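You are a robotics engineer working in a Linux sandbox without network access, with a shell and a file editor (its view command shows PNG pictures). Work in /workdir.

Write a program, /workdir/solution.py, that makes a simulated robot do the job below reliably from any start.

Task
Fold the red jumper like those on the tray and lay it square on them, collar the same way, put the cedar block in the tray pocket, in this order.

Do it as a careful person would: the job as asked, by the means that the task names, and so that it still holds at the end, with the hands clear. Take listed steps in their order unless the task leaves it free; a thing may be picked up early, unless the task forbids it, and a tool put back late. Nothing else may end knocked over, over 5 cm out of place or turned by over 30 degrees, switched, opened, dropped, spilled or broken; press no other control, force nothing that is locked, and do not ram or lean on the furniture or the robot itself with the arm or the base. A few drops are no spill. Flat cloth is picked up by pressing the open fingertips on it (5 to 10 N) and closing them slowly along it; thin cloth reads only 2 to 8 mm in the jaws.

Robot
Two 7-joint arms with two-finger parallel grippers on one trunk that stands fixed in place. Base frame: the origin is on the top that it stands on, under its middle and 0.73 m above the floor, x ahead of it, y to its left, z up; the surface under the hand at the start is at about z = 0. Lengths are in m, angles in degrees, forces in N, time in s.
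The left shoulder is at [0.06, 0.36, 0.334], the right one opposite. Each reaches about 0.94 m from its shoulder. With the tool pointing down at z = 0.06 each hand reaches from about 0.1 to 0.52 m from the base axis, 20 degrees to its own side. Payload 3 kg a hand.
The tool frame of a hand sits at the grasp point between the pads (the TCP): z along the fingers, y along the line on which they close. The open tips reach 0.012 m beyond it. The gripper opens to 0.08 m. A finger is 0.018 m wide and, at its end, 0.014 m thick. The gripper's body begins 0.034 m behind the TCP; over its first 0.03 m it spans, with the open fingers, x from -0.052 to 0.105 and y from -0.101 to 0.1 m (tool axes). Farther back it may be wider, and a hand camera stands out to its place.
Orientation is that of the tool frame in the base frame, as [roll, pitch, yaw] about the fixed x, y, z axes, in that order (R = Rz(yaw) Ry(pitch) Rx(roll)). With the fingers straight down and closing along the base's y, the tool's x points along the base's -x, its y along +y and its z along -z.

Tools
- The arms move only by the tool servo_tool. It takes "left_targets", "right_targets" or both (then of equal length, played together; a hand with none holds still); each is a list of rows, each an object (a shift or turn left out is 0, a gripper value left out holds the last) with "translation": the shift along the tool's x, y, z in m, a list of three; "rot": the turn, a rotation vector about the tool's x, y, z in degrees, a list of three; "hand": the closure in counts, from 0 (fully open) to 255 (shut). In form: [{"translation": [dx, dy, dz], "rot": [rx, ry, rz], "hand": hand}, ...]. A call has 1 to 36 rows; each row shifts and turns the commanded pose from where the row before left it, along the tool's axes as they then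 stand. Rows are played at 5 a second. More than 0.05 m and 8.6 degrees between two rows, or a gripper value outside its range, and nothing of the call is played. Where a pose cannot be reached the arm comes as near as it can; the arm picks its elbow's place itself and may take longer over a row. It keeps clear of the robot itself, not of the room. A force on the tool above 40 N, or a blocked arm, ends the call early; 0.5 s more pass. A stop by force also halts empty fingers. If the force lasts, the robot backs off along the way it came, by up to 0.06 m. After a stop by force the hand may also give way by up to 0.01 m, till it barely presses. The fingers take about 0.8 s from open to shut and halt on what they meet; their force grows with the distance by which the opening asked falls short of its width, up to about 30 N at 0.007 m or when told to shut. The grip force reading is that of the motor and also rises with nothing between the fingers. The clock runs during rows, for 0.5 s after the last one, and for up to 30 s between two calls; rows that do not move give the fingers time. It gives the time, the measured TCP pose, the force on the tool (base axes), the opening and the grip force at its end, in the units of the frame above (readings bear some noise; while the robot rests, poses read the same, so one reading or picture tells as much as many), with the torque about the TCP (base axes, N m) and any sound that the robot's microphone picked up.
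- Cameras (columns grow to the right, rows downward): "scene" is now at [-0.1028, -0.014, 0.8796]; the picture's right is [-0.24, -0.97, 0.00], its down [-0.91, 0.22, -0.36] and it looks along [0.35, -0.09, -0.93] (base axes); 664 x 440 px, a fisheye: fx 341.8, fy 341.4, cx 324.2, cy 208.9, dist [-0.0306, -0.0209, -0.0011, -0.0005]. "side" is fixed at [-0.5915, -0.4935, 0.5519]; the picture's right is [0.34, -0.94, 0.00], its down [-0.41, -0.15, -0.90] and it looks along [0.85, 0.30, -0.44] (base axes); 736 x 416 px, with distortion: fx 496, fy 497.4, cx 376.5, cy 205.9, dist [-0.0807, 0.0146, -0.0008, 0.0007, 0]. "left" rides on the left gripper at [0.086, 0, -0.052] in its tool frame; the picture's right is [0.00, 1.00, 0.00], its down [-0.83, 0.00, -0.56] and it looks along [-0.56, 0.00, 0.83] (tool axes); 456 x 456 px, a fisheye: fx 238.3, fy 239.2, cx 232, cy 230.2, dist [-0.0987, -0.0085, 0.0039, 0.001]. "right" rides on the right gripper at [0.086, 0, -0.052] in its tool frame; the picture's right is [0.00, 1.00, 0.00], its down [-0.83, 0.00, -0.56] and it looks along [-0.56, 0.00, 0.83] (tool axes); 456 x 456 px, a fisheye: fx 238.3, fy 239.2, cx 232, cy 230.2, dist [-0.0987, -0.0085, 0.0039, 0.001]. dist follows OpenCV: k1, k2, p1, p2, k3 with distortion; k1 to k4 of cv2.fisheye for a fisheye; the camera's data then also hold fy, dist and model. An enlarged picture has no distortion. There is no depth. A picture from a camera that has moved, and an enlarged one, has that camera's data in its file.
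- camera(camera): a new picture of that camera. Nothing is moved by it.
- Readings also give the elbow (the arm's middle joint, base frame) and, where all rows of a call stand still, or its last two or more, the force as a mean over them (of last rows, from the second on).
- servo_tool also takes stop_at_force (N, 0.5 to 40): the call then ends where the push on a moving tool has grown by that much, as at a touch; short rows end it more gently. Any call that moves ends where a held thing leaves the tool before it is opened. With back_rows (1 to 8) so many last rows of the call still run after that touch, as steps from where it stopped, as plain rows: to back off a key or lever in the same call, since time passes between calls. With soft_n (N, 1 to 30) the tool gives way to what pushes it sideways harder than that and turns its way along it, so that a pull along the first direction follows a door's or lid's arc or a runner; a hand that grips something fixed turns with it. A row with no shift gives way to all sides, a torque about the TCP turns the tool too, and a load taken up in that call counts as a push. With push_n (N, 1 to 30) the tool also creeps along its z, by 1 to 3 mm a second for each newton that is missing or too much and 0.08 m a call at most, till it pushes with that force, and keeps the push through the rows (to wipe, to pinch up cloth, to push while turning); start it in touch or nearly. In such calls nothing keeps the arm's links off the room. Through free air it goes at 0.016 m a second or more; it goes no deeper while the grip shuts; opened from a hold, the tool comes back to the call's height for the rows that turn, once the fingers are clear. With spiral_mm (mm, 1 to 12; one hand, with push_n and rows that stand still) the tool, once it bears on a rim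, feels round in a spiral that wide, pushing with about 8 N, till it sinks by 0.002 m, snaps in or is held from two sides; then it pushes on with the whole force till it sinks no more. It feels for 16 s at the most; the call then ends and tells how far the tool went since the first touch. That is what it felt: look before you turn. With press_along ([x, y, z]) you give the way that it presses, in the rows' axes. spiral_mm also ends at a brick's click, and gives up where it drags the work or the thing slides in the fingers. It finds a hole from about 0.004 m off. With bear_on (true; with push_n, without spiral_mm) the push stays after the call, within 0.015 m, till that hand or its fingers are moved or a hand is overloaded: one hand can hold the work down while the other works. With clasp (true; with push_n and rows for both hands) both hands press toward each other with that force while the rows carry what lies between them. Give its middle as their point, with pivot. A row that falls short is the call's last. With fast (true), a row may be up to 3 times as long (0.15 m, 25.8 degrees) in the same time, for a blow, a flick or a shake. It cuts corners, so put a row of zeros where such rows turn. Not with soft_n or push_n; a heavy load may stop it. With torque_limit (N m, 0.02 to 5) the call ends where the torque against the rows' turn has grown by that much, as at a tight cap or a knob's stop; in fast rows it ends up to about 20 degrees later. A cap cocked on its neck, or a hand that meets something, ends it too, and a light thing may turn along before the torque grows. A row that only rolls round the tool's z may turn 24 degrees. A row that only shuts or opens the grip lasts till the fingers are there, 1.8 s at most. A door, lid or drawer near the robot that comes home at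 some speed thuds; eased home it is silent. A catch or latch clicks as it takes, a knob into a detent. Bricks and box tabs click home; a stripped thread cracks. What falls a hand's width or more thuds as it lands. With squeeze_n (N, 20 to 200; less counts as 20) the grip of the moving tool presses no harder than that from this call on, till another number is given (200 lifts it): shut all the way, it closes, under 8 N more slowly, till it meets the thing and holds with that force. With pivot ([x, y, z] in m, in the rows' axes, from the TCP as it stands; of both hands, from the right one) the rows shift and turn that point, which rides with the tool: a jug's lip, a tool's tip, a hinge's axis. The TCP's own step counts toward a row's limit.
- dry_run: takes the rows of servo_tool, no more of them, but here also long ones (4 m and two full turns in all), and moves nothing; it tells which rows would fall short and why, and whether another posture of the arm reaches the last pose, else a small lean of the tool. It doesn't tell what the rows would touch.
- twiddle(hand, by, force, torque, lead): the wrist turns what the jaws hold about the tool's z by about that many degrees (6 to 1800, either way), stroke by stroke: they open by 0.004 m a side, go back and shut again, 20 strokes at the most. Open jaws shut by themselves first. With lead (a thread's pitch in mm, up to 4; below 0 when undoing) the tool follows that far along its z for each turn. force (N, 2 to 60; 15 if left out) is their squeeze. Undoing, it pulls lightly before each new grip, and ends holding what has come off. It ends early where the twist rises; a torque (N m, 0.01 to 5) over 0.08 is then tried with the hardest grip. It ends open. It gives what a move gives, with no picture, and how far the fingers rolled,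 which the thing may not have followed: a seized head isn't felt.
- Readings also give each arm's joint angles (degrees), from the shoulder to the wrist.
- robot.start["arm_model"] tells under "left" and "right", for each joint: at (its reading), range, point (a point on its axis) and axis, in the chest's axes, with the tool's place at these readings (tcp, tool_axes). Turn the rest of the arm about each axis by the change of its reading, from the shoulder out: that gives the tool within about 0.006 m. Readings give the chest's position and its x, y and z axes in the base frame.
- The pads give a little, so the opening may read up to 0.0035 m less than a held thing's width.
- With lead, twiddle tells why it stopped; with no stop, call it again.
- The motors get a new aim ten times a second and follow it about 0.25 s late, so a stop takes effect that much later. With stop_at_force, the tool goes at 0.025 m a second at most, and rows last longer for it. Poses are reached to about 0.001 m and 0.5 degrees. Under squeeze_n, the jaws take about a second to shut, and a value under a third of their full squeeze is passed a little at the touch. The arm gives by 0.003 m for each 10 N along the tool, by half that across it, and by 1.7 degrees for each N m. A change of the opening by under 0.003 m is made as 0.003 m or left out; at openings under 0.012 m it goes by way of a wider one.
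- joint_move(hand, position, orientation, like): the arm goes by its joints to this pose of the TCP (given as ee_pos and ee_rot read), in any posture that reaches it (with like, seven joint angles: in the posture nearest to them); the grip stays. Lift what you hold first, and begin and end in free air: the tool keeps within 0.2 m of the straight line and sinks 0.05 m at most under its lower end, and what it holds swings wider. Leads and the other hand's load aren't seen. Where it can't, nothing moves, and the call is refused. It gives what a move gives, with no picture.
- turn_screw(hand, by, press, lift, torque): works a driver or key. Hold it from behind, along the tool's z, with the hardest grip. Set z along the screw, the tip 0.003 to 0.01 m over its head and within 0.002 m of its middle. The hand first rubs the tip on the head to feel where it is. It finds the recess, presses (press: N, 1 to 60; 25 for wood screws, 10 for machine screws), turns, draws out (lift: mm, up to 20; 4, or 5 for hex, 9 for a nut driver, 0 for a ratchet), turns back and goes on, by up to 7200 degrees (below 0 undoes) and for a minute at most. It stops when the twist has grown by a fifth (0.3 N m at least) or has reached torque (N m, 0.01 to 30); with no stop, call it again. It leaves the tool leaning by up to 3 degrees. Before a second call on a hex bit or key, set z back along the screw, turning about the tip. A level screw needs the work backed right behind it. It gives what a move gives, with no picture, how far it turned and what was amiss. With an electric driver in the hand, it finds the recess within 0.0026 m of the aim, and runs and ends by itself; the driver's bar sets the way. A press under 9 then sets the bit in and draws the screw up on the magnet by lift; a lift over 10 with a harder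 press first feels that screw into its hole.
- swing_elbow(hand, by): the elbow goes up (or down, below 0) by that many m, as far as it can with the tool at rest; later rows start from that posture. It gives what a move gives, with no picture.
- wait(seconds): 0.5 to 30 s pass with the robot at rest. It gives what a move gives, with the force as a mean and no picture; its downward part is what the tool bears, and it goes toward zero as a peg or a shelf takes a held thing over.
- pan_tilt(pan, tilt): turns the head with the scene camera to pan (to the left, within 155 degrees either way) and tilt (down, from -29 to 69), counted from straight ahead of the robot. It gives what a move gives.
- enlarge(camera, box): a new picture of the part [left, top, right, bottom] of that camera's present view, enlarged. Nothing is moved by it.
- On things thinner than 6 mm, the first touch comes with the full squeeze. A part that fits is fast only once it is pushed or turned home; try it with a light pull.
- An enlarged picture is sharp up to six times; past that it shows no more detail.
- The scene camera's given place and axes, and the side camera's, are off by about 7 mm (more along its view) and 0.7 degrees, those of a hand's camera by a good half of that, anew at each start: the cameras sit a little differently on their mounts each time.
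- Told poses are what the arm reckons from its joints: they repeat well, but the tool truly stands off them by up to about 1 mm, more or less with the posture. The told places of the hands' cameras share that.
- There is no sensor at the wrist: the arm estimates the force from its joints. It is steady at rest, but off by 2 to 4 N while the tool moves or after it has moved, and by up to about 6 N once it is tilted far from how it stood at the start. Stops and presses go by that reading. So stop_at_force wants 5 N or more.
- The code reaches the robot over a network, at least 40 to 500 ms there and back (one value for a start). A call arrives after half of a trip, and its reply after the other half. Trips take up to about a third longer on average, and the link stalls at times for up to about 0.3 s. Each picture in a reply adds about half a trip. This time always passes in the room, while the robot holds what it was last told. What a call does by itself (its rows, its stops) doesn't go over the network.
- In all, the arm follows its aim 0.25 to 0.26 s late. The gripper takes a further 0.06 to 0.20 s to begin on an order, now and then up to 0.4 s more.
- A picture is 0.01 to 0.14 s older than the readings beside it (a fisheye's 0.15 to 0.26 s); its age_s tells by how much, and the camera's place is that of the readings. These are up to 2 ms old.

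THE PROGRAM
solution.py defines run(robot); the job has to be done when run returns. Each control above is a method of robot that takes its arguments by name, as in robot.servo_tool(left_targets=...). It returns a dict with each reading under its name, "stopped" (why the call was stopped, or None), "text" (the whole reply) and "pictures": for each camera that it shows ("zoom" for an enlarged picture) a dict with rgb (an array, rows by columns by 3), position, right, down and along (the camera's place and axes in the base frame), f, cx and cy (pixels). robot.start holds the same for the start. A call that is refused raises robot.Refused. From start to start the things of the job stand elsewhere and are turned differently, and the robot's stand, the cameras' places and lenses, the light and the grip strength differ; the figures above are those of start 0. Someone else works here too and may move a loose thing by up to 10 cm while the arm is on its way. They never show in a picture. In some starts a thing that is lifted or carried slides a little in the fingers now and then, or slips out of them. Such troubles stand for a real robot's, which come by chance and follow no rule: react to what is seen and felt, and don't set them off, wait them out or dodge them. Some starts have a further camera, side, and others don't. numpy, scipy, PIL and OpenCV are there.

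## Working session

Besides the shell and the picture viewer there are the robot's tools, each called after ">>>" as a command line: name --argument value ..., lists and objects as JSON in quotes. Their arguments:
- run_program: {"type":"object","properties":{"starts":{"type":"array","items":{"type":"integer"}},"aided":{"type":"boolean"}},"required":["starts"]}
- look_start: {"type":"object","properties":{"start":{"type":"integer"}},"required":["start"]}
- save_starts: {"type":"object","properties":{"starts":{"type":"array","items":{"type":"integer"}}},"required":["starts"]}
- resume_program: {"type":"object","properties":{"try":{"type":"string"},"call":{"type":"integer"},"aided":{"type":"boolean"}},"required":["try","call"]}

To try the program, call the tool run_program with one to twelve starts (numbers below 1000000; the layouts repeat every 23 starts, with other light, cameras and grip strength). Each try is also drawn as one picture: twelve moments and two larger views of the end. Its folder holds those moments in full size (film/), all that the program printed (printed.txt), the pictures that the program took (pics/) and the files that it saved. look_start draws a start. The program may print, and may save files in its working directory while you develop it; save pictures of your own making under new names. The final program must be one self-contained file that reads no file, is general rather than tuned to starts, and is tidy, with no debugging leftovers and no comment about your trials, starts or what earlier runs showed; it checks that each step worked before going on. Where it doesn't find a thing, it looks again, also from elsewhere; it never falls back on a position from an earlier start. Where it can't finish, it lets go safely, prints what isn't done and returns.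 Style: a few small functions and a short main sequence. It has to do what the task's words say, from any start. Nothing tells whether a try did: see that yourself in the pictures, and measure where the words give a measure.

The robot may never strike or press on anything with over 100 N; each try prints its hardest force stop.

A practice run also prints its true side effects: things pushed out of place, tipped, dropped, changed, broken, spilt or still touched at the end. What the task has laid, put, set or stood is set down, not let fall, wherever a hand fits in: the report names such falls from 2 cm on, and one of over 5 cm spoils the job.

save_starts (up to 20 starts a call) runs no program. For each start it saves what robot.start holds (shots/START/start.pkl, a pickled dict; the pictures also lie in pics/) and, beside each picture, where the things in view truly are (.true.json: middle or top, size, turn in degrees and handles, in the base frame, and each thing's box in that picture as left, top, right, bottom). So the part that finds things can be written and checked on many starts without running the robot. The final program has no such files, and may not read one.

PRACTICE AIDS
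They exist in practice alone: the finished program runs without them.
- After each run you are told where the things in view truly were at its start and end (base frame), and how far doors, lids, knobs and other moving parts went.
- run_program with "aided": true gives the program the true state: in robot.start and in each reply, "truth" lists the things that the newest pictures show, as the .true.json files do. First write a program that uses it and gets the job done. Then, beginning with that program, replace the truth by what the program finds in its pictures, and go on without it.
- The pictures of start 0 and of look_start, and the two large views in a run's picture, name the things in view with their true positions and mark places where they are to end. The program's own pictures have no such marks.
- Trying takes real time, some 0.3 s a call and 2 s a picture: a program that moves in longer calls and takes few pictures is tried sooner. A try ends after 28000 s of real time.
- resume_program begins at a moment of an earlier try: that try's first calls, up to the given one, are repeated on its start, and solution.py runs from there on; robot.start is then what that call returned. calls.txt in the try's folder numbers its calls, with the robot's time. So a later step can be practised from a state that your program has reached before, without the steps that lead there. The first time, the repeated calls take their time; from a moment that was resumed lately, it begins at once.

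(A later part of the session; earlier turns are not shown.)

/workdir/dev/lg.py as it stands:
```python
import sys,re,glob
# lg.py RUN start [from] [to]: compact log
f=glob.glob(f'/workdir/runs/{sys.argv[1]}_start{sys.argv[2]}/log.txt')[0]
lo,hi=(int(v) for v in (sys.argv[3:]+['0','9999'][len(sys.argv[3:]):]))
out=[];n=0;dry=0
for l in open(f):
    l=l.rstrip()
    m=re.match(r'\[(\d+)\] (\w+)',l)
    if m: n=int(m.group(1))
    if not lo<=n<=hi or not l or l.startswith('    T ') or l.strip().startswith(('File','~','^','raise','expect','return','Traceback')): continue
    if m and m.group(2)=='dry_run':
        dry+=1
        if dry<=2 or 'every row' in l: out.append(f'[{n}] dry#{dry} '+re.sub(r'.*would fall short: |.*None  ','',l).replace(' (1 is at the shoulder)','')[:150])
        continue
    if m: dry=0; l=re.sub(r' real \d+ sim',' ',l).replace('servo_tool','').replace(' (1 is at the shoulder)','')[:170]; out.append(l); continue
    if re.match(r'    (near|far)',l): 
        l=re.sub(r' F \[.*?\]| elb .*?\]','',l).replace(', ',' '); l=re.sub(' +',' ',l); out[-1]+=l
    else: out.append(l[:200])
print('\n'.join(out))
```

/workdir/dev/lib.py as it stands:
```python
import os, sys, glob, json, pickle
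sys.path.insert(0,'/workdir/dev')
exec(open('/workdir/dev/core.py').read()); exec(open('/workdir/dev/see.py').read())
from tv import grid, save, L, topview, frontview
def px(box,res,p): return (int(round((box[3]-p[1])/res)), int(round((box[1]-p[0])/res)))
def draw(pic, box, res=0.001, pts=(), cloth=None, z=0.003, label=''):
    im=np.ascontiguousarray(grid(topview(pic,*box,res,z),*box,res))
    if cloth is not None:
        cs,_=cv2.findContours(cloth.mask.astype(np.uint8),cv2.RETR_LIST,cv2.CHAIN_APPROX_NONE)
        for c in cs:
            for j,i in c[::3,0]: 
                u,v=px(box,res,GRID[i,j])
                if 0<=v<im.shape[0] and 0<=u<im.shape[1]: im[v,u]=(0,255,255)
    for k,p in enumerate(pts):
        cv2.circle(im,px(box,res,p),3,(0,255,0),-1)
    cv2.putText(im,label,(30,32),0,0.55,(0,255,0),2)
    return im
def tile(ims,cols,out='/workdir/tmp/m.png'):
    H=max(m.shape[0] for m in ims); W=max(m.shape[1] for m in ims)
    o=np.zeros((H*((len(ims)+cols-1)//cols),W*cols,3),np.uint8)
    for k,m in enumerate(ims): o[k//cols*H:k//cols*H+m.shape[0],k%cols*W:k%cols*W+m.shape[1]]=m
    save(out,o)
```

View /workdir/tmp/m.png

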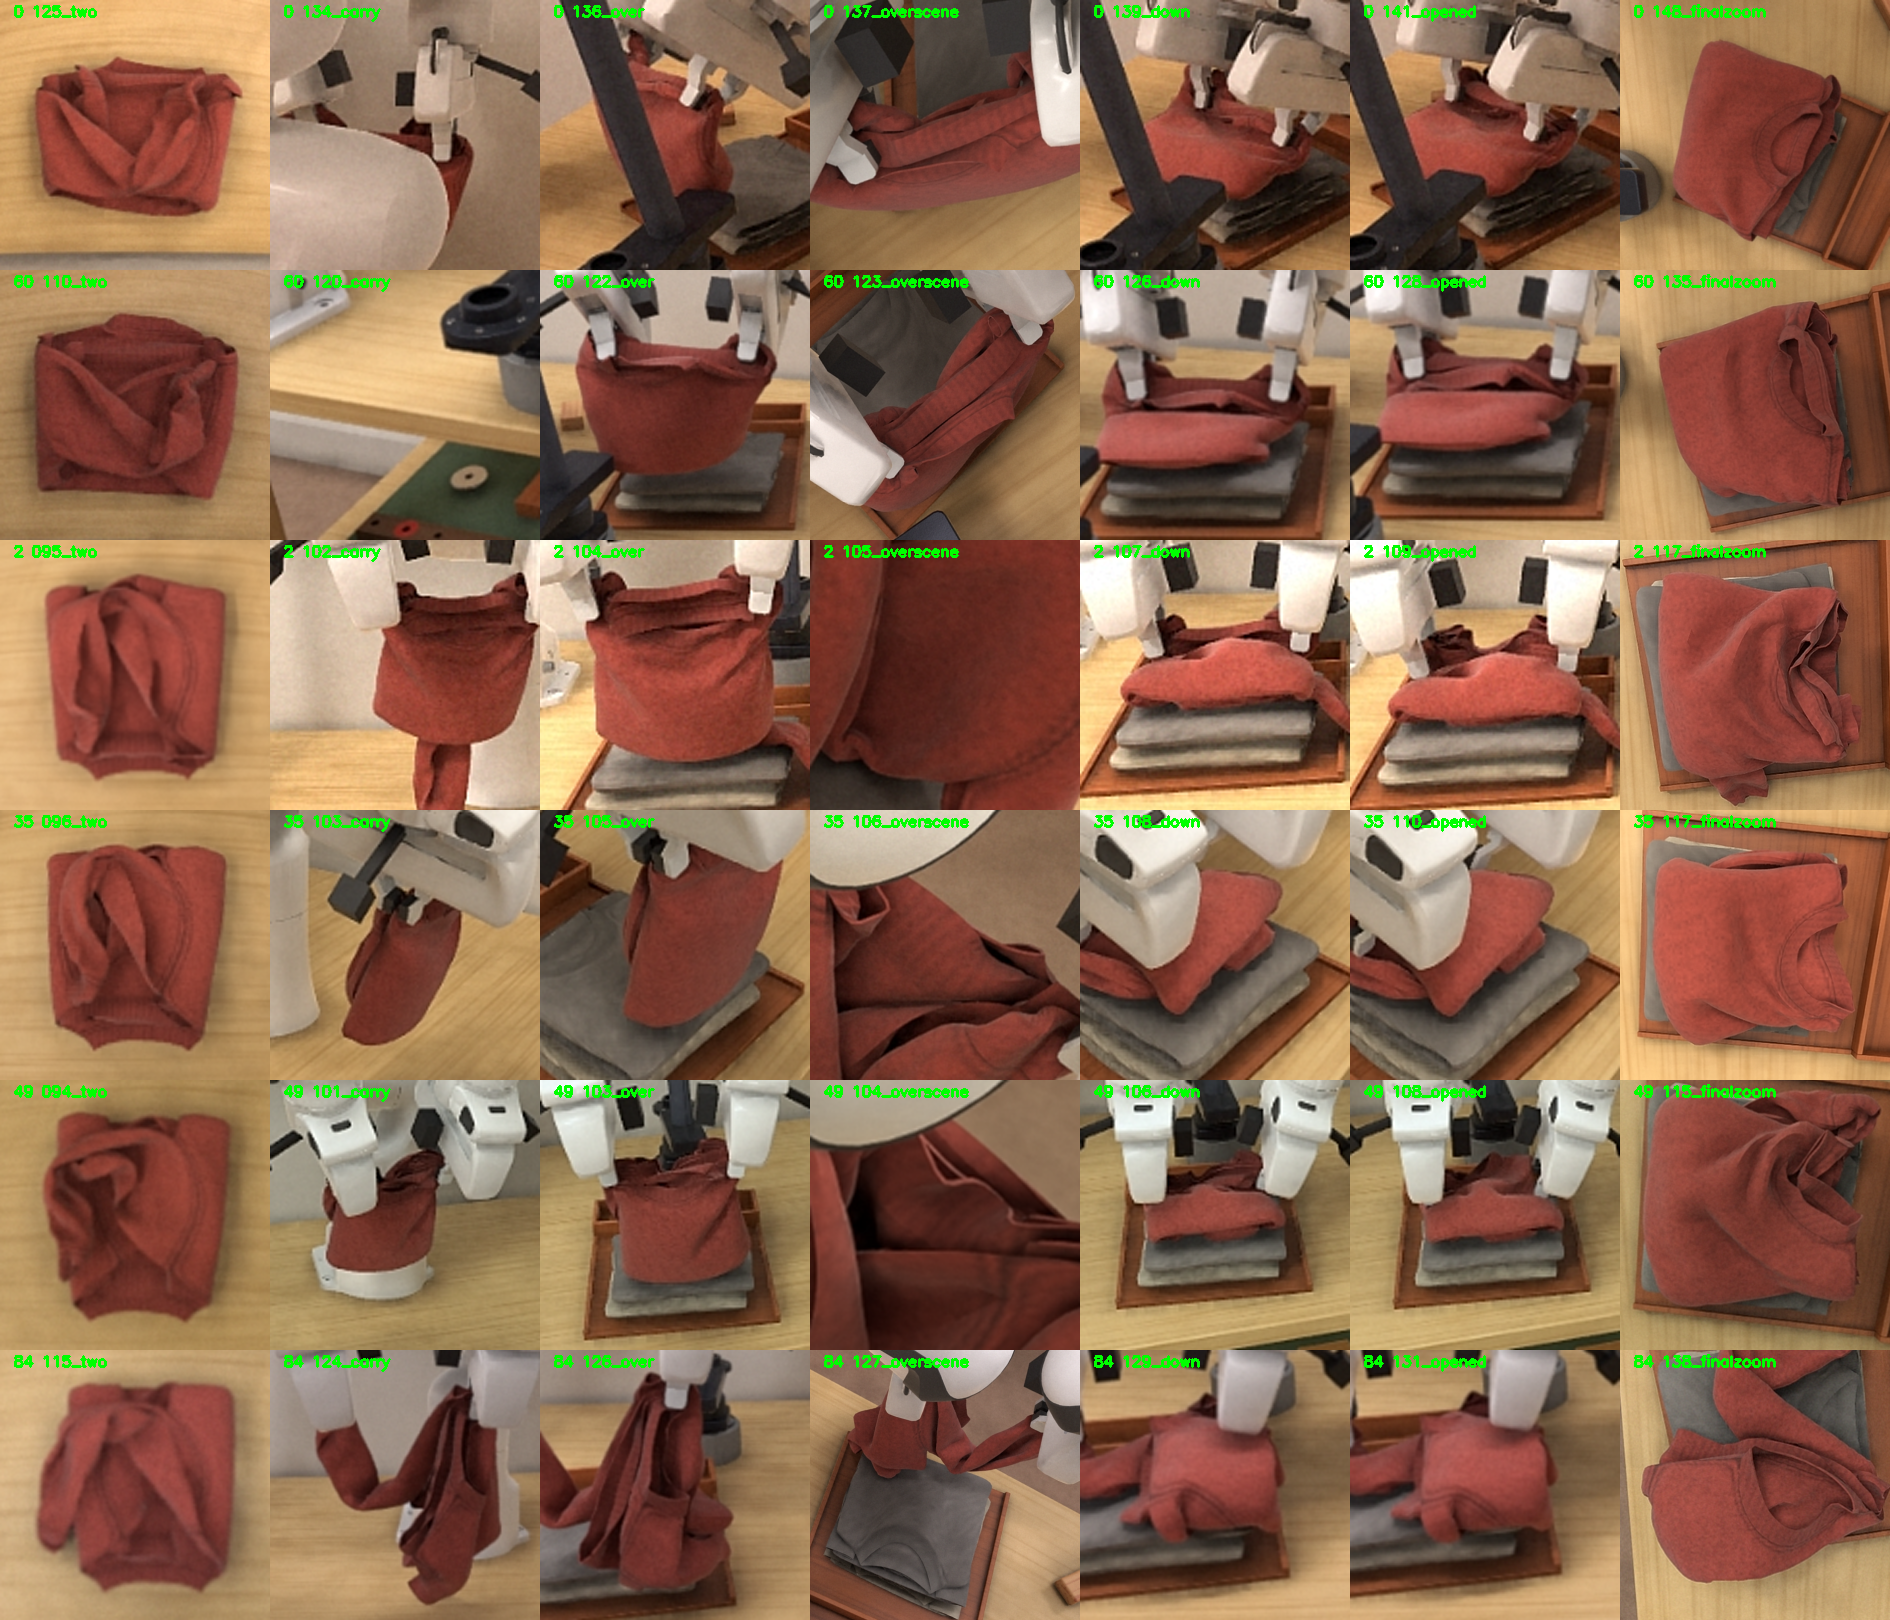

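```bash
cd /workdir; for s in 0:122:141 60:108:128 2:93:109 35:94:110 49:92:108 84:112:131; do IFS=: read a b c <<<"$s"; echo "== $a"; python3 dev/lg.py 028 $a $b $c | cut -c1-260; done
```

```text
== 0
[122]   241.7 near [0.438 0.323 0.124] [46. 0. 0.] w 0.0302 q [15 -3 -9 160 -2 23 53]
[123] joint_move  244.1 near [0.432 0.388 0.342] [0. 0. 0.] w 0.0302 q [-28 -34 22 148 14 65 -16]
[124]   245.5 near [0.539 0.388 0.341] [ 0. -7. 1.] w 0.0302 q [-32 -9 28 125 3 70 -6]
package 0.157 [-0.096  0.113] 0.209 ends [-0.092  0.099] [-0.099  0.109] v [-0.005  0.161]
[126]   247.0 near [0.433 0.387 0.341] [0. 0. 0.] w 0.0302 q [-29 -34 22 148 14 64 -16]
[127] joint_move  249.7 near [0.433 0.463 0.118] [-84. 8. 3.] w 0.0302 q [-16 -1 0 164 -5 9 -95]
[128]   253.7 far [0.446 0.323 0.118] [96. 5. 26.] w 0.0297 q [68 49 -9 86 34 24 -61]
[129] joint_move  254.7 far [0.448 0.323 0.118] [96. 5. 26.] w 0.0297 q [63 48 -3 86 26 22 -56]
[130]   255.8 near [0.433 0.462 0.028] [-84. 8. 3.] w 0.0703 q [-12 20 -4 160 -4 -8 -95] far [0.448 0.324 0.029] [96. 5. 26.] w 0.0698 q [61 59 1 81 26 16 -59]
[131]   258.4 near [0.434 0.463 0.018] [-84. 8. 3.] w 0.0707 q [-13 22 -3 158 -4 -8 -95] far [0.449 0.329 0.022] [96. 5. 26.] w 0.0695 q [61 61 1 78 26 17 -59]
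[132]   261.7 near [0.436 0.463 0.019] [-84. 8. 3.] w 0.009 q [-13 22 -3 159 -4 -9 -95] far [0.449 0.33 0.021] [96. 5. 26.] w 0.0092 q [61 61 1 78 26 17 -58]
[133]   265.0 near [0.483 0.468 0.267] [-84. -9. 5.] w 0.008 q [-17 -10 5 139 -7 59 -92] far [0.497 0.328 0.266] [ 96. -11. 25.] w 0.0085 q [52 49 1 60 26 60 -54]
[135]   270.9 near [ 0.092 -0.011 0.19 ] [-68. -36. -22.] w 0.0077 q [29 -20 44 161 76 57 -55] far [ 0.143 -0.14 0.188] [112. -44. -3.] w 0.0085 q [51 -21 -3 166 29 72 -82]
[138]   275.3 near [0.194 0.03 0.1 ] [-68. -19. -19.] w 0.0077 q [21 0 45 161 72 26 -70] far [ 0.244 -0.099 0.1 ] [112. -26. -1.] w 0.0085 q [138 -18 -96 158 0 40 -67]
[140]   280.9 near [0.193 0.031 0.099] [-68. -19. -19.] w 0.0348 q [21 0 45 161 72 26 -71] far [ 0.244 -0.099 0.1 ] [112. -26. -1.] w 0.0355 q [138 -18 -96 158 0 40 -67]
== 60
[108] joint_move  254.5 near [0.424 0.392 0.342] [ 0. -1. -0.] w 0.03 q [-29 -35 22 148 13 67 -16]
[109]   256.2 near [0.553 0.393 0.341] [ 0. -3. 1.] w 0.03 q [-32 -9 27 126 3 65 -6]
package 0.168 [-0.093  0.093] 0.186 ends [-0.084  0.092] [-0.094  0.094] v [0.001 0.179]
[111]   258.1 near [0.424 0.393 0.341] [ 0. -1. -0.] w 0.03 q [-29 -35 21 148 13 66 -16]
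[112] joint_move  261.0 near [0.442 0.463 0.118] [-89. 8. 2.] w 0.03 q [-20 0 5 162 1 10 -105]
[113]   265.2 far [0.443 0.322 0.118] [91. 8. 24.] w 0.03 q [71 48 -11 87 31 23 -53]
[114] joint_move  266.2 far [0.443 0.323 0.118] [91. 8. 24.] w 0.03 q [69 48 -9 87 28 22 -51]
[115]   267.5 near [0.442 0.462 0.028] [-89. 8. 2.] w 0.0699 q [-15 20 0 158 1 -6 -105] far [0.445 0.322 0.028] [91. 8. 24.] w 0.0699 q [66 59 -5 81 29 16 -53]
[116]   270.3 near [0.442 0.462 0.023] [-89. 8. 2.] w 0.0699 q [-15 21 0 158 1 -7 -105] far [0.446 0.327 0.021] [91. 8. 24.] w 0.0699 q [65 61 -5 79 29 17 -52]
[117]   273.3 stopped in row 3 (right hand): the held thing left the tool; the commanded pose is now the measured one near [0.443 0.462 0.025] [-89. 8. 2.] w 0.0207 q [-15 21 0 158 1 -8 -104] far [0.448 0.327 0.022] [91. 8. 24.] w 0.0215 q [66 61 -5 79 28 16 -
[118]   275.1 near [0.444 0.462 0.026] [-89. 8. 2.] w 0.0111 q [-15 21 1 158 1 -8 -104] far [0.447 0.327 0.023] [91. 8. 24.] w 0.0104 q [66 61 -5 79 28 16 -52]
[119]   278.4 near [0.492 0.462 0.268] [-89. -7. 0.] w 0.0107 q [-17 -9 4 138 -1 59 -101] far [0.494 0.324 0.266] [91. -8. 20.] w 0.01 q [57 48 -5 59 25 63 -46]
[121]   283.9 near [0.14 0.152 0.199] [-102. -45. 3.] w 0.01 q [20 -27 28 166 38 82 -82] far [0.113 0.011 0.198] [ 78. -40. 22.] w 0.0092 q [73 -13 -7 160 65 51 -62]
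[124]   290.1 near [0.254 0.127 0.1 ] [-102. -27. -5.] w 0.01 q [13 -1 30 161 33 43 -88] far [ 0.225 -0.009 0.1 ] [ 78. -23. 15.] w 0.0092 q [148 -41 -107 156 -33 24 -7]
[125] swing_elbow  292.1  ['left hand out of reach, approached as far as the arm can: row 1'] far [ 0.225 -0.009 0.1 ] [ 78. -23. 15.] w 0.0092 q [158 -21 -105 157 22 21 -46]
[127]   298.1 near [0.254 0.127 0.1 ] [-102. -27. -5.] w 0.0352 q [13 -1 30 161 33 43 -88] far [ 0.225 -0.009 0.1 ] [ 78. -23. 15.] w 0.0355 q [159 -20 -105 157 21 21 -45]
== 2
[93]   207.5 near [0.352 0.231 0.124] [-39. -5. 2.] w 0.0297 q [23 -10 1 168 0 28 -15]
[94] joint_move  209.8 near [0.371 0.291 0.341] [ 0. -20. -0.] w 0.0297 q [15 -29 -4 143 2 85 11]
package 0.18 [-0.089  0.074] 0.164 ends [-0.093  0.079] [-0.085  0.071] v [-0.01   0.182]
[96] joint_move  213.0 near [0.366 0.354 0.118] [-90. -8. 6.] w 0.0297 q [26 -10 -26 167 -19 33 -72]
[97] joint_move  216.1 far [0.366 0.214 0.118] [90. -8. 9.] w 0.0301 q [57 32 4 107 15 38 -42]
[98]   217.8 near [0.366 0.354 0.028] [-90. -8. 6.] w 0.0697 q [14 13 -13 165 -14 12 -74] far [0.366 0.214 0.029] [90. -8. 9.] w 0.0702 q [56 43 6 105 16 30 -44]
[99]   220.5 near [0.365 0.355 0.019] [-90. -8. 6.] w 0.0695 q [14 15 -13 164 -15 9 -74] far [0.364 0.215 0.02 ] [90. -8. 9.] w 0.0697 q [56 44 5 104 16 29 -44]
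[100]   224.4 near [0.365 0.355 0.02 ] [-90. -8. 6.] w 0.0085 q [14 15 -12 164 -15 10 -74] far [0.364 0.216 0.02 ] [90. -8. 9.] w 0.0076 q [55 44 6 104 16 29 -45]
[101]   227.7 near [0.315 0.353 0.268] [-90. -25. -5.] w 0.0078 q [-1 -33 -1 158 4 80 -93] far [0.315 0.215 0.267] [ 90. -25. 15.] w 0.0071 q [42 19 19 107 27 58 -44]
[103]   232.0 near [0.405 0.047 0.209] [-84. 1. -10.] w 0.0078 q [14 -6 28 147 18 33 -58] far [ 0.421 -0.092 0.209] [96. -1. 10.] w 0.0069 q [31 -7 4 148 16 35 -75]
[106]   235.7 near [0.287 0.034 0.1 ] [-84. -1. -10.] w 0.0078 q [21 5 36 160 24 9 -51] far [ 0.301 -0.104 0.101] [96. -4. 10.] w 0.0071 q [41 -1 10 165 40 14 -84]
[108]   237.3 near [0.287 0.034 0.1 ] [-84. -1. -10.] w 0.0347 q [21 5 36 160 24 9 -51] far [ 0.301 -0.104 0.101] [96. -4. 10.] w 0.0352 q [41 -1 10 165 42 14 -86]
== 35
[94]   211.4 near [0.364 0.177 0.124] [-29. 0. 0.] w 0.0298 q [-13 -9 48 164 18 23 -11]
[95] joint_move  213.9 near [0.382 0.237 0.342] [ 0. -20. -0.] w 0.0298 q [29 -25 -11 140 2 83 20]
package 0.186 [-0.094  0.068] 0.162 ends [-0.096  0.073] [-0.092  0.06 ] v [-0.008  0.186]
[97] joint_move  218.1 near [0.391 0.294 0.118] [-91. -8. -9.] w 0.0298 q [-25 -6 36 162 26 32 -104]
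[98] joint_move  220.6 far [0.389 0.154 0.118] [89. -8. 9.] w 0.0302 q [50 27 6 116 16 35 -47]
[99]   222.1 near [0.391 0.293 0.028] [-91. -8. -9.] w 0.0547 q [-22 17 28 160 9 12 -94] far [0.389 0.154 0.028] [89. -8. 9.] w 0.0553 q [49 39 7 114 16 26 -49]
[100]   224.7 near [0.39 0.292 0.019] [-91. -8. -9.] w 0.0547 q [-20 19 26 160 8 10 -94] far [0.388 0.155 0.019] [89. -8. 9.] w 0.0553 q [49 40 8 113 16 25 -49]
[101]   232.1 near [0.39 0.292 0.019] [-91. -8. -9.] w 0.0069 q [-20 19 27 160 8 11 -94] far [0.388 0.155 0.021] [89. -8. 9.] w 0.0071 q [49 40 8 113 17 25 -50]
[102]   235.4 near [0.348 0.294 0.268] [-91. -15. -5.] w 0.0059 q [-17 -36 25 157 21 73 -98] far [0.346 0.154 0.268] [ 89. -15. 15.] w 0.0066 q [39 10 18 118 23 50 -47]
[104]   239.5 near [ 0.412 -0.012 0.23 ] [-95. -1. -10.] w 0.0057 q [-16 -1 61 137 13 38 -60] far [ 0.4 -0.151 0.23 ] [85. 1. 10.] w 0.0066 q [28 -19 2 157 15 37 -67]
[107]   243.4 near [ 0.273 -0. 0.1 ] [-95. -16. -20.] w 0.0057 q [-12 18 66 154 36 15 -77] far [ 0.262 -0.139 0.101] [ 85. -14. -0.] w 0.0066 q [36 -6 10 167 23 31 -60]
[109]   249.3 near [ 0.273 -0. 0.1 ] [-95. -16. -20.] w 0.0349 q [-12 17 66 154 36 15 -77] far [ 0.262 -0.139 0.101] [ 85. -14. -0.] w 0.0356 q [36 -6 10 167 23 31 -60]
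== 49
[92]   227.9 near [0.355 0.211 0.124] [-32. -2. 1.] w 0.0299 q [-17 -13 51 167 25 26 -23]
[93] joint_move  230.6 near [0.373 0.269 0.342] [ 0. -20. -0.] w 0.0299 q [23 -28 -9 142 1 84 16]
package 0.181 [-0.082  0.08 ] 0.162 ends [-0.074  0.086] [-0.072  0.072] v [-0.008  0.182]
[95] joint_move  234.2 near [0.368 0.339 0.118] [-90. -8. 1.] w 0.0299 q [30 -11 -28 167 -11 31 -78]
[96] joint_move  237.8 far [0.369 0.199 0.119] [90. -8. 9.] w 0.0296 q [55 31 5 110 15 37 -43]
[97]   240.7 near [0.369 0.339 0.027] [-90. -8. 1.] w 0.0698 q [3 13 0 164 -4 11 -84] far [0.369 0.199 0.028] [90. -8. 9.] w 0.0696 q [53 42 7 108 16 28 -45]
[98]   243.5 near [0.368 0.339 0.02 ] [-90. -8. 1.] w 0.0698 q [3 15 0 164 -4 10 -83] far [0.368 0.201 0.02 ] [90. -8. 9.] w 0.0695 q [54 43 7 107 15 27 -45]
[99]   246.6 near [0.368 0.339 0.02 ] [-90. -8. 1.] w 0.0057 q [2 14 1 164 -4 9 -84] far [0.368 0.202 0.02 ] [90. -8. 9.] w 0.0072 q [53 43 7 107 15 28 -46]
[100]   250.1 near [0.32 0.338 0.27 ] [-90. -25. -5.] w 0.0053 q [-4 -32 5 156 8 80 -93] far [0.317 0.198 0.267] [ 90. -25. 15.] w 0.0066 q [39 17 21 110 28 57 -46]
[102]   254.7 near [0.402 0.005 0.21 ] [-97. -1. -10.] w 0.0052 q [12 -1 33 141 15 35 -64] far [ 0.387 -0.134 0.212] [83. 1. 10.] w 0.0064 q [28 -17 6 158 17 33 -64]
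[105]   258.5 near [0.284 0.02 0.099] [-97. -11. -20.] w 0.0053 q [16 8 41 154 59 18 -98] far [ 0.267 -0.118 0.1 ] [83. -9. -0.] w 0.0064 q [34 -5 16 166 19 25 -50]
[107]   264.6 near [0.284 0.02 0.1 ] [-97. -11. -20.] w 0.0353 q [16 8 41 154 59 18 -98] far [ 0.267 -0.118 0.1 ] [83. -9. -0.] w 0.0354 q [34 -5 16 166 19 25 -51]
== 84
[112]   255.0 near [0.35 0.203 0.034] [-33. 0. 0.] w 0.0297 q [-1 15 16 162 -51 5 32]
[113]   256.7 near [0.349 0.206 0.124] [-33. -3. 1.] w 0.0297 q [-17 -14 52 166 25 27 -23]
[114] joint_move  259.2 near [0.368 0.265 0.342] [ 0. -20. -0.] w 0.0297 q [24 -28 -9 143 2 84 16]
package 0.178 [-0.103  0.07 ] 0.174 ends [-0.083  0.069] [-0.105  0.067] v [-0.003  0.18 ]
[116] joint_move  263.0 near [0.369 0.318 0.118] [-91. -8. -4.] w 0.0297 q [-30 -12 41 166 24 32 -103]
[117] joint_move  265.5 far [0.367 0.178 0.118] [89. -8. 9.] w 0.03 q [54 28 5 114 16 35 -44]
[118]   266.7 near [0.37 0.317 0.028] [-91. -8. -4.] w 0.0546 q [-26 15 26 164 -14 12 -77] far [0.368 0.178 0.028] [89. -8. 9.] w 0.0552 q [53 40 7 112 17 26 -46]
[119]   269.3 near [0.37 0.317 0.019] [-91. -8. -4.] w 0.0546 q [-24 17 23 163 -16 10 -76] far [0.367 0.18 0.019] [89. -8. 9.] w 0.0546 q [53 41 6 111 17 25 -46]
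[120]   271.5 stopped in row 2 (left hand): the held thing left the tool; the commanded pose is now the measured one near [0.371 0.317 0.02 ] [-91. -8. -4.] w 0.033 q [-24 17 24 163 -16 11 -76] far [0.367 0.18 0.018] [89. -8. 9.] w 0.0327 q [53 41 6 111 17 25 
[121]   273.8 near [0.37 0.317 0.022] [-91. -8. -4.] w 0.009 q [-25 16 24 163 -16 11 -76] far [0.367 0.18 0.018] [89. -8. 9.] w 0.0042 q [53 41 7 111 17 25 -46]
[122]   277.1 near [0.325 0.318 0.267] [-91. -23. -5.] w 0.0081 q [-31 -39 35 156 23 82 -106] far [0.324 0.178 0.27 ] [ 89. -22. 15.] w 0.0042 q [40 13 19 114 27 56 -47]
[123] swing_elbow  278.4  ['left hand out of reach, approached as far as the arm can: row 1'] near [0.325 0.318 0.267] [-91. -23. -5.] w 0.0081 q [-16 -34 20 157 16 79 -99]
[125]   282.3 near [0.397 0.029 0.224] [-81. 2. -10.] w 0.0081 q [-12 -11 56 145 27 36 -58] far [ 0.418 -0.11 0.224] [99. -2. 10.] w 0.0042 q [29 -11 4 150 16 38 -78]
[128]   285.7 near [0.262 0.009 0.099] [-81. -6. -17.] w 0.0081 q [-7 13 66 160 34 4 -57] far [ 0.284 -0.13 0.1 ] [99. -9. 2.] w 0.0042 q [35 -4 11 166 22 24 -73]
[130]   287.3 near [0.262 0.009 0.099] [-81. -6. -17.] w 0.0351 q [-7 13 66 160 34 4 -57] far [ 0.284 -0.13 0.1 ] [99. -9. 2.] w 0.0351 q [35 -4 11 166 22 24 -73]
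```

```bash
cd /workdir; ls runs | sed 's/_start.*//' | uniq -c; ls runs/*/*final*.pkl | sed 's/runs.//' | tr '\n' ' '
```

```text
      1 003
      1 004
      4 005
      8 006
      6 007
     12 008
      4 009
      3 010
     12 011
      4 012
     12 013
     12 014
     11 015
     10 016
     12 017
      7 018
      8 019
     12 020
      3 021
     12 022
     12 023
     12 024
     12 025
      6 026
      4 027
     12 028
012_start0/052_final.pkl 012_start0/053_finalside.pkl 012_start26/072_final.pkl 012_start26/073_finalside.pkl 012_start28/052_final.pkl 012_start28/053_finalside.pkl 012_start8/072_final.pkl 012_start8/073_finalside.pkl 013_start0/055_final.pkl 013_start0/056_finalside.pkl 013_start31/075_final.pkl 013_start31/076_finalside.pkl 013_start7/054_final.pkl 013_start7/055_finalside.pkl 013_start74/052_final.pkl 013_start74/053_finalside.pkl 013_start82/054_final.pkl 013_start82/055_finalside.pkl 016_start62/075_final.pkl 016_start62/076_finalside.pkl 017_start2/094_final.pkl 017_start2/095_finalside.pkl 017_start35/063_final.pkl 017_start35/064_finalside.pkl 017_start52/088_final.pkl 017_start52/089_finalside.pkl 017_start8/089_final.pkl 017_start8/090_finalside.pkl 018_start17/086_final.pkl 018_start17/087_finalside.pkl 018_start8/087_final.pkl 018_start8/088_finalside.pkl 018_start9/087_final.pkl 018_start9/088_finalside.pkl 019_start0/087_final.pkl 019_start0/088_finalside.pkl 019_start17/086_final.pkl 019_start17/087_finalside.pkl 019_start51/091_final.pkl 019_start51/092_finalside.pkl 019_start62/091_final.pkl 019_start62/092_finalside.pkl 019_start65/088_final.pkl 019_start65/089_finalside.pkl 019_start8/087_final.pkl 019_start8/088_finalside.pkl 019_start9/087_final.pkl 019_start9/088_finalside.pkl 020_start2/097_final.pkl 020_start2/098_finalside.pkl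 020_start35/092_final.pkl 020_start35/093_finalside.pkl 020_start52/099_final.pkl 020_start52/100_finalside.pkl 020_start61/096_final.pkl 020_start61/097_finalside.pkl 020_start8/093_final.pkl 020_start8/094_finalside.pkl 027_start8/103_final.pkl 027_start8/105_final.pkl 027_start8/107_final.pkl 027_start8/109_final.pkl 027_start8/110_finalzoom.pkl 028_start0/147_final.pkl 028_start0/148_finalzoom.pkl 028_start2/116_final.pkl 028_start2/117_finalzoom.pkl 028_start35/116_final.pkl 028_start35/117_finalzoom.pkl 028_start49/114_final.pkl 028_start49/115_finalzoom.pkl 028_start51/140_final.pkl 028_start51/141_finalzoom.pkl 028_start60/134_final.pkl 028_start60/135_finalzoom.pkl 028_start84/137_final.pkl 028_start84/138_finalzoom.pkl 
```

```bash
cd /workdir; ls runs/019_start0 runs/020_start2 | tr '\n' ' '; python3 dev/raw.py 018,019,020 two,final 235 8
```

```text
runs/019_start0: 002_scene.pkl 005_heap.pkl 012_hang.pkl 013_hangscene.pkl 016_trail.pkl 022_T.pkl 032_Tlay.pkl 039_open.pkl 046_hem.pkl 054_peel.pkl 063_peel.pkl 069_two.pkl 076_carry.pkl 077_carryscene.pkl 079_over.pkl 081_down.pkl 082_downscene.pkl 087_final.pkl 088_finalside.pkl 089_end.pkl calls.txt film film.png log.txt pics printed.txt solution.py  runs/020_start2: 002_scene.pkl 005_heap.pkl 007_block.pkl 009_block.pkl 021_hang.pkl 022_hangscene.pkl 025_trail.pkl 032_T.pkl 039_Tlay.pkl 050_open.pkl 056_hem.pkl 063_peel.pkl 074_peel.pkl 079_two.pkl 086_carry.pkl 087_carryscene.pkl 089_over.pkl 091_down.pkl 092_downscene.pkl 097_final.pkl 098_finalside.pkl 099_end.pkl calls.txt film film.png log.txt pics printed.txt solution.py 33
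```

View /workdir/tmp/m.png

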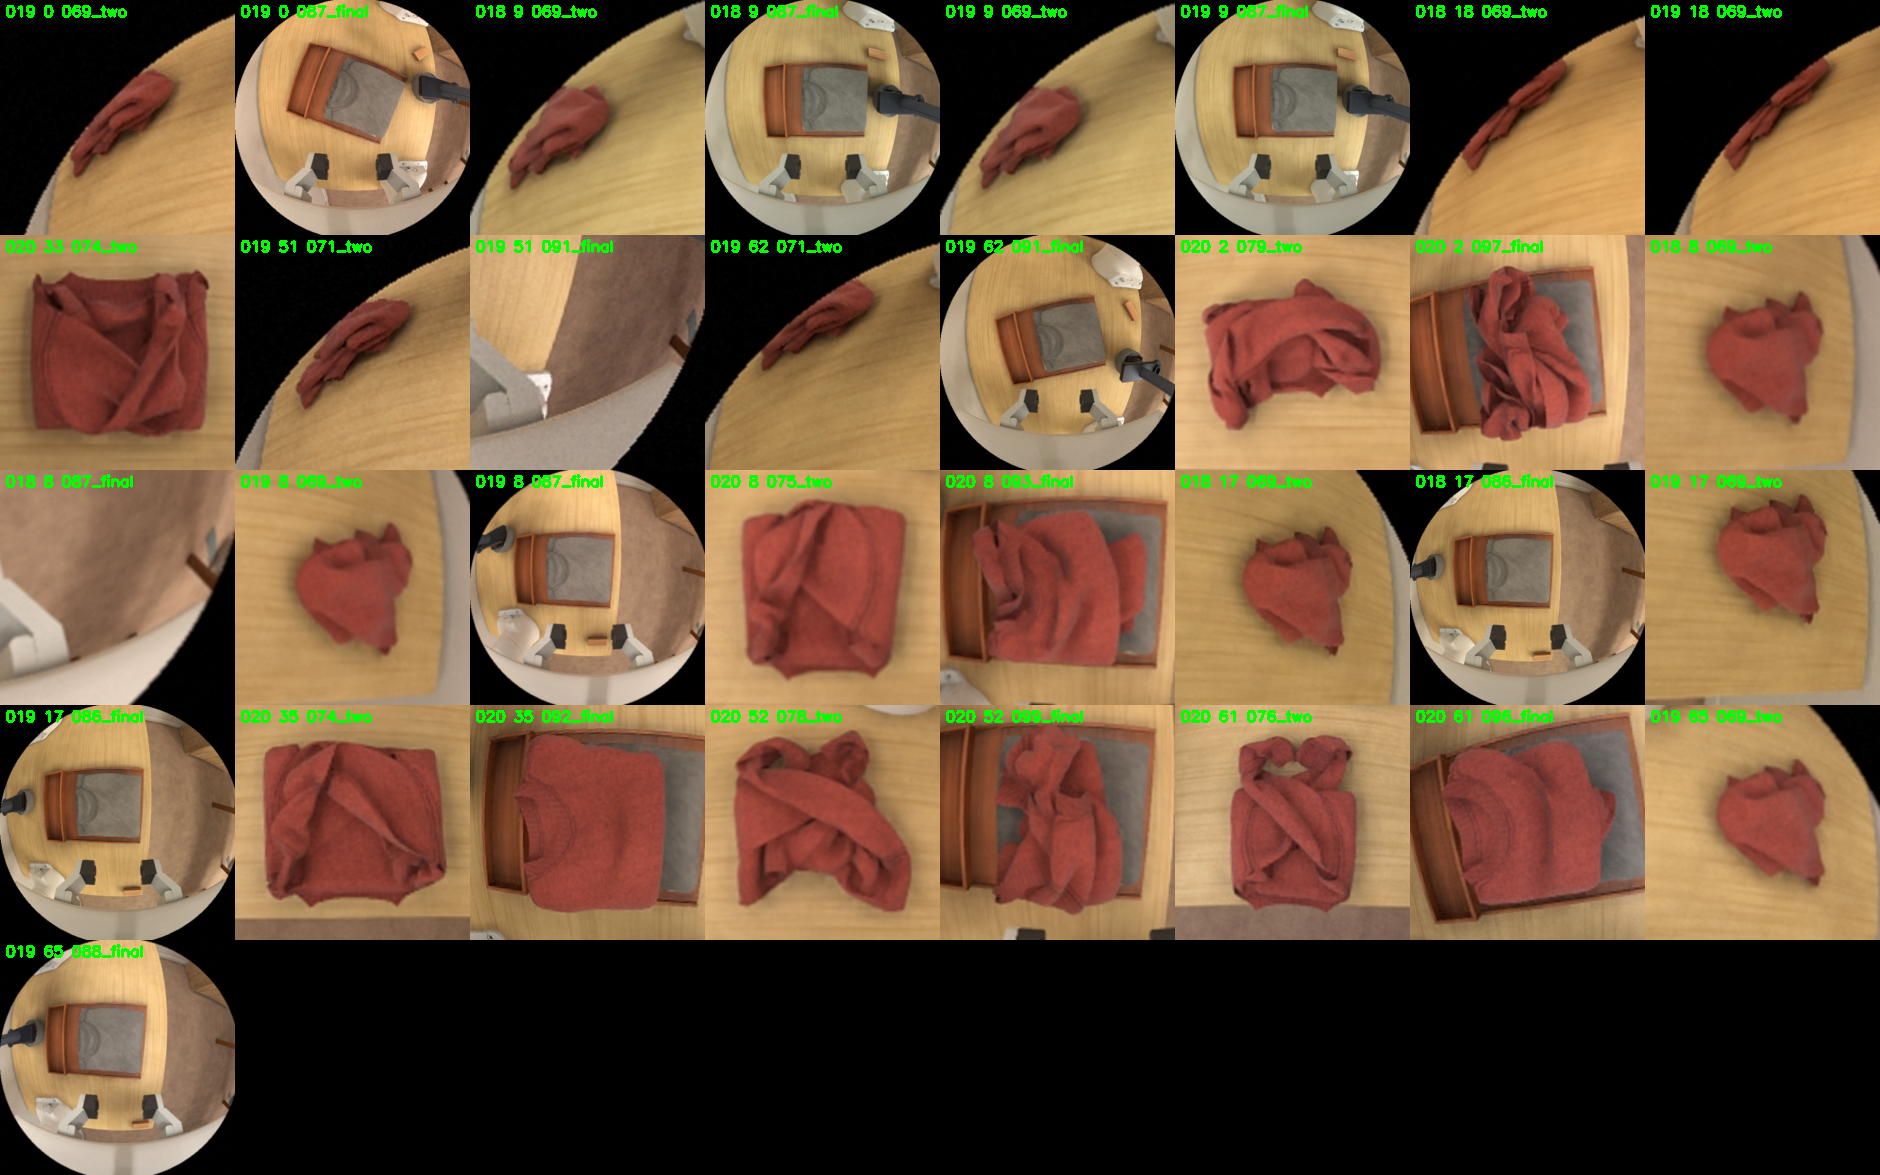

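```bash
cd /workdir; for d in runs/028_start{0,24,51,16,41,79,60,2,31,49,35,84}; do echo "== $d"; grep -E "^(end|hang yaw|cuff \[|taut|Tlay|hem|table)|Trouble:" $d/log.txt | cut -c1-190; done
```

```text
== runs/028_start0
table 0.625 rim 0.142 pile [ 0.206 -0.04 ] [0.928 0.371] [0.174 0.186]
end [0.156 0.602] [0.21  0.776] -163.052 [0.121 0.622 0.22  0.787]
hang yaw -85.0 neck off 120.106 length 0.76 held 1
cuff [0.48  0.357] beyond 0.035 95.921
<run_path>.Trouble: the left hand can't reach [ 0.48 -0.36]
hang yaw 92.0 neck off -86.091 length 0.759 held 1
cuff [0.4   0.332] beyond 0.01 105.037
taut 0.378
Tlay [0.544 0.397] turn 5.032 lengths [0.224 0.215] hem 0.255 creases 0.032 neck [-0.02   0.133]
hem [0.566 0.398] turn 6.102 lengths [0.165 0.154] hem 0.264 creases 0.059 neck [-0.016  0.157] caps [ 0.142  0.111 -0.176  0.108]
<run_path>.Trouble: the block isn't where it was
== runs/028_start24
table 0.632 rim 0.019 pile [ 0.189 -0.094] [1.   0.01] [0.18 0.19]
end [0.244 0.736] [0.265 0.735] 156.952 [0.114 0.642 0.275 0.747]
hang yaw 92.0 neck off 161.21 length 0.75 held 1
cuff [0.456 0.28 ] beyond 0.08 104.786
taut 0.379
Tlay [0.549 0.433] turn 7.946 lengths [0.181 0.187] hem 0.257 creases 0.086 neck [0.005 0.123]
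<run_path>.Trouble: neck on top (truth)
hang yaw -85.0 neck off 8.761 length 0.757 held 1
cuff [0.415 0.136] beyond -0.064 79.014
taut 0.379
Tlay [0.52  0.389] turn 0.0 lengths [0.208 0.206] hem 0.25 creases 0.033 neck [0.    0.154]
<run_path>.Trouble: neck on top (truth)
hang yaw 92.0 neck off 138.097 length 0.765 held 1
cuff [0.511 0.181] beyond -0.019 102.43
taut 0.379
Tlay [0.557 0.413] turn 3.429 lengths [0.21  0.206] hem 0.259 creases 0.03 neck [0.004 0.153]
<run_path>.Trouble: neck on top (truth)
hang yaw -45.0 neck off 25.325 length 0.764 held 1
cuff [0.418 0.182] beyond -0.018 84.96
taut 0.38
Tlay [0.561 0.387] turn 3.807 lengths [0.209 0.206] hem 0.257 creases 0.03 neck [0.001 0.153]
<run_path>.Trouble: neck on top (truth)
hang yaw 55.0 neck off 147.027 length 0.762 held 1
cuff [0.482 0.189] beyond -0.011 80.332
taut 0.378
Tlay [0.553 0.404] turn 0.968 lengths [0.21  0.206] hem 0.254 creases 0.03 neck [0.002 0.155]
<run_path>.Trouble: neck on top (truth)
hang yaw -125.0 neck off -18.382 length 0.765 held 1
cuff [0.412 0.201] beyond 0.001 91.211
taut 0.378
Tlay [0.559 0.387] turn 5.975 lengths [0.209 0.206] hem 0.253 creases 0.033 neck [-0.001  0.154]
<run_path>.Trouble: neck on top (truth)
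<run_path>.Trouble: the jumper wouldn't lie flat
<run_path>.Trouble: the jumper wouldn't lie flat
== runs/028_start51
table 0.63 rim 0.148 pile [0.205 0.026] [1.    0.027] [0.182 0.187]
end [0.204 0.739] [0.21  0.731] -171.535 [0.093 0.595 0.217 0.742]
hang yaw -85.0 neck off 144.215 length 0.756 held 1
cuff [0.451 0.388] beyond 0.06 101.547
<run_path>.Trouble: the left hand can't reach [ 0.45 -0.39]
hang yaw 92.0 neck off -15.267 length 0.759 held 1
cuff [0.425 0.294] beyond -0.034 92.294
taut 0.379
Tlay [0.562 0.385] turn 4.817 lengths [0.226 0.217] hem 0.254 creases 0.034 neck [-0.013  0.135]
hem [0.571 0.377] turn 2.849 lengths [0.148 0.137] hem 0.256 creases 0.1 neck [-0.009  0.147] caps [ 0.148  0.102 -0.165  0.091]
== runs/028_start16
table 0.625 rim 0.195 pile [0.216 0.085] [ 0.975 -0.222] [0.181 0.185]
end [0.129 0.743] [0.111 0.743] -154.263 [0.052 0.571 0.123 0.749]
hang yaw -85.0 neck off 172.707 length 0.766 held 1
cuff [0.469 0.369] beyond 0.039 107.908
<run_path>.Trouble: the left hand can't reach [ 0.47 -0.37]
hang yaw 92.0 neck off -30.421 length 0.767 held 1
cuff [0.436 0.278] beyond -0.052 89.179
taut 0.379
Tlay [0.494 0.392] turn 2.035 lengths [0.203 0.202] hem 0.252 creases 0.025 neck [-0.001  0.15 ]
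hem [0.523 0.4  ] turn 1.061 lengths [0.186 0.182] hem 0.254 creases 0.03 neck [-0.009  0.19 ] caps [ 0.148  0.139 -0.166  0.134]
<run_path>.Trouble: a hand fell short
<run_path>.Trouble: a hand fell short
== runs/028_start41
table 0.633 rim 0.021 pile [ 0.206 -0.091] [ 0.938 -0.348] [0.176 0.183]
end [0.196 0.73 ] [0.192 0.734] 177.189 [0.056 0.609 0.201 0.735]
hang yaw 92.0 neck off 149.374 length 0.759 held 1
cuff [0.453 0.252] beyond 0.051 90.657
taut 0.38
Tlay [0.56  0.398] turn 2.423 lengths [0.219 0.214] hem 0.255 creases 0.038 neck [-0.022 -0.003]
<run_path>.Trouble: neck on top (truth)
hang yaw -85.0 neck off 83.167 length 0.763 held 1
cuff [0.479 0.146] beyond -0.055 90.781
taut 0.38
Tlay [0.501 0.385] turn 0.968 lengths [0.206 0.202] hem 0.252 creases 0.027 neck [0.002 0.143]
hem [0.538 0.389] turn -0.0 lengths [0.186 0.18 ] hem 0.262 creases 0.026 neck [-0.003  0.187] caps [ 0.153  0.137 -0.164  0.137]
<run_path>.Trouble: a hand fell short
<run_path>.Trouble: a hand fell short
== runs/028_start79
table 0.628 rim 0.044 pile [ 0.205 -0.066] [ 0.897 -0.442] [0.178 0.185]
end [0.219 0.637] [0.22  0.641] 160.769 [0.058 0.552 0.228 0.642]
hang yaw -85.0 neck off 40.66 length 0.758 held 1
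cuff [0.457 0.173] beyond -0.052 99.18
taut 0.378
Tlay [0.507 0.373] turn 0.954 lengths [0.208 0.206] hem 0.256 creases 0.031 neck [0.003 0.143]
hem [0.545 0.377] turn 0.924 lengths [0.186 0.183] hem 0.251 creases 0.028 neck [0.001 0.187] caps [ 0.158  0.14  -0.158  0.143]
<run_path>.Trouble: a hand fell short
<run_path>.Trouble: a hand fell short
== runs/028_start60
table 0.617 rim 0.17 pile [0.22  0.063] [ 0.979 -0.202] [0.178 0.183]
end [0.246 0.646] [0.238 0.66 ] 179.469 [0.107 0.531 0.252 0.657]
hang yaw -85.0 neck off 136.074 length 0.757 held 1
cuff [0.458 0.396] beyond 0.066 94.014
<run_path>.Trouble: the left hand can't reach [ 0.46 -0.4 ]
hang yaw 92.0 neck off -42.855 length 0.756 held 1
cuff [0.412 0.296] beyond -0.034 93.671
taut 0.378
Tlay [0.534 0.382] turn 4.301 lengths [0.212 0.203] hem 0.249 creases 0.031 neck [-0.003  0.144]
hem [0.579 0.395] turn 0.974 lengths [0.169 0.17 ] hem 0.276 creases 0.031 neck [-0.021  0.195] caps [ 0.133  0.147 -0.174  0.13 ]
== runs/028_start2
table 0.461 rim 0.089 pile [ 0.319 -0.033] [-0.995 -0.105] [0.17  0.178]
end [0.204 0.754] [0.192 0.78 ] -12.535 [0.296 0.624 0.183 0.78 ]
hang yaw -103.0 neck off 35.872 length 0.76 held 1
cuff [0.401 0.229] beyond -0.04 89.558
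taut 0.378
Tlay [0.256 0.301] turn -1.876 lengths [0.2 0.2] hem 0.247 creases 0.025 neck [-0.002  0.139]
hem [0.218 0.291] turn -0.099 lengths [0.184 0.182] hem 0.258 creases 0.02 neck [0.002 0.182] caps [ 0.16   0.135 -0.156  0.132]
== runs/028_start31
table 0.409 rim -0.007 pile [ 0.289 -0.121] [-1.    0.03] [0.17  0.175]
end [0.172 0.657] [0.174 0.667] -8.739 [0.291 0.521 0.166 0.667]
hang yaw -103.0 neck off -0.923 length 0.761 held 1
cuff [0.323 0.149] beyond -0.051 82.081
taut 0.38
Tlay [0.211 0.198] turn -0.971 lengths [0.2 0.2] hem 0.246 creases 0.019 neck [-0.003  0.143]
hem [0.177 0.201] turn -0.936 lengths [0.192 0.183] hem 0.244 creases 0.027 neck [-0.004  0.186] caps [ 0.157  0.136 -0.164  0.138]
<run_path>.Trouble: the fingers didn't catch the cloth
<run_path>.Trouble: the fingers didn't catch the cloth
== runs/028_start49
table 0.465 rim 0.068 pile [ 0.301 -0.053] [-0.993  0.119] [0.173 0.181]
end [0.22  0.749] [0.212 0.76 ] -11.462 [0.311 0.604 0.208 0.766]
hang yaw -103.0 neck off 48.57 length 0.761 held 1
cuff [0.418 0.214] beyond -0.034 94.92
taut 0.38
Tlay [0.26  0.267] turn -1.717 lengths [0.206 0.204] hem 0.246 creases 0.026 neck [0.003 0.136]
hem [0.22 0.27] turn 0.0 lengths [0.184 0.182] hem 0.248 creases 0.024 neck [-0.004  0.184] caps [ 0.158  0.141 -0.163  0.132]
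== runs/028_start35
table 0.465 rim 0.045 pile [ 0.311 -0.074] [-0.997  0.082] [0.175 0.184]
end [0.121 0.615] [0.119 0.613] 24.051 [0.287 0.534 0.114 0.618]
hang yaw -103.0 neck off 36.195 length 0.755 held 1
cuff [0.416 0.189] beyond -0.036 90.226
taut 0.38
Tlay [0.266 0.242] turn -1.938 lengths [0.206 0.204] hem 0.256 creases 0.023 neck [-0.006  0.146]
hem [0.229 0.24 ] turn -0.951 lengths [0.19  0.182] hem 0.258 creases 0.023 neck [-0.006  0.187] caps [ 0.158  0.141 -0.165  0.136]
== runs/028_start84
table 0.463 rim 0.072 pile [ 0.313 -0.055] [-0.988 -0.153] [0.172 0.181]
end [0.175 0.711] [0.181 0.719] -23.989 [0.242 0.547 0.173 0.726]
hang yaw 77.0 neck off -153.422 length 0.761 held 1
cuff [0.454 0.281] beyond 0.029 97.368
taut 0.378
Tlay [0.21  0.302] turn -4.638 lengths [0.222 0.222] hem 0.251 creases 0.042 neck [-0.029  0.067]
<run_path>.Trouble: neck on top (truth)
hang yaw -103.0 neck off 51.504 length 0.766 held 1
cuff [0.385 0.216] beyond -0.035 79.307
taut 0.379
Tlay [0.25  0.271] turn -2.857 lengths [0.205 0.202] hem 0.25 creases 0.031 neck [0.001 0.142]
hem [0.215 0.267] turn -1.078 lengths [0.184 0.176] hem 0.244 creases 0.022 neck [0.    0.183] caps [ 0.159  0.133 -0.159  0.133]
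```

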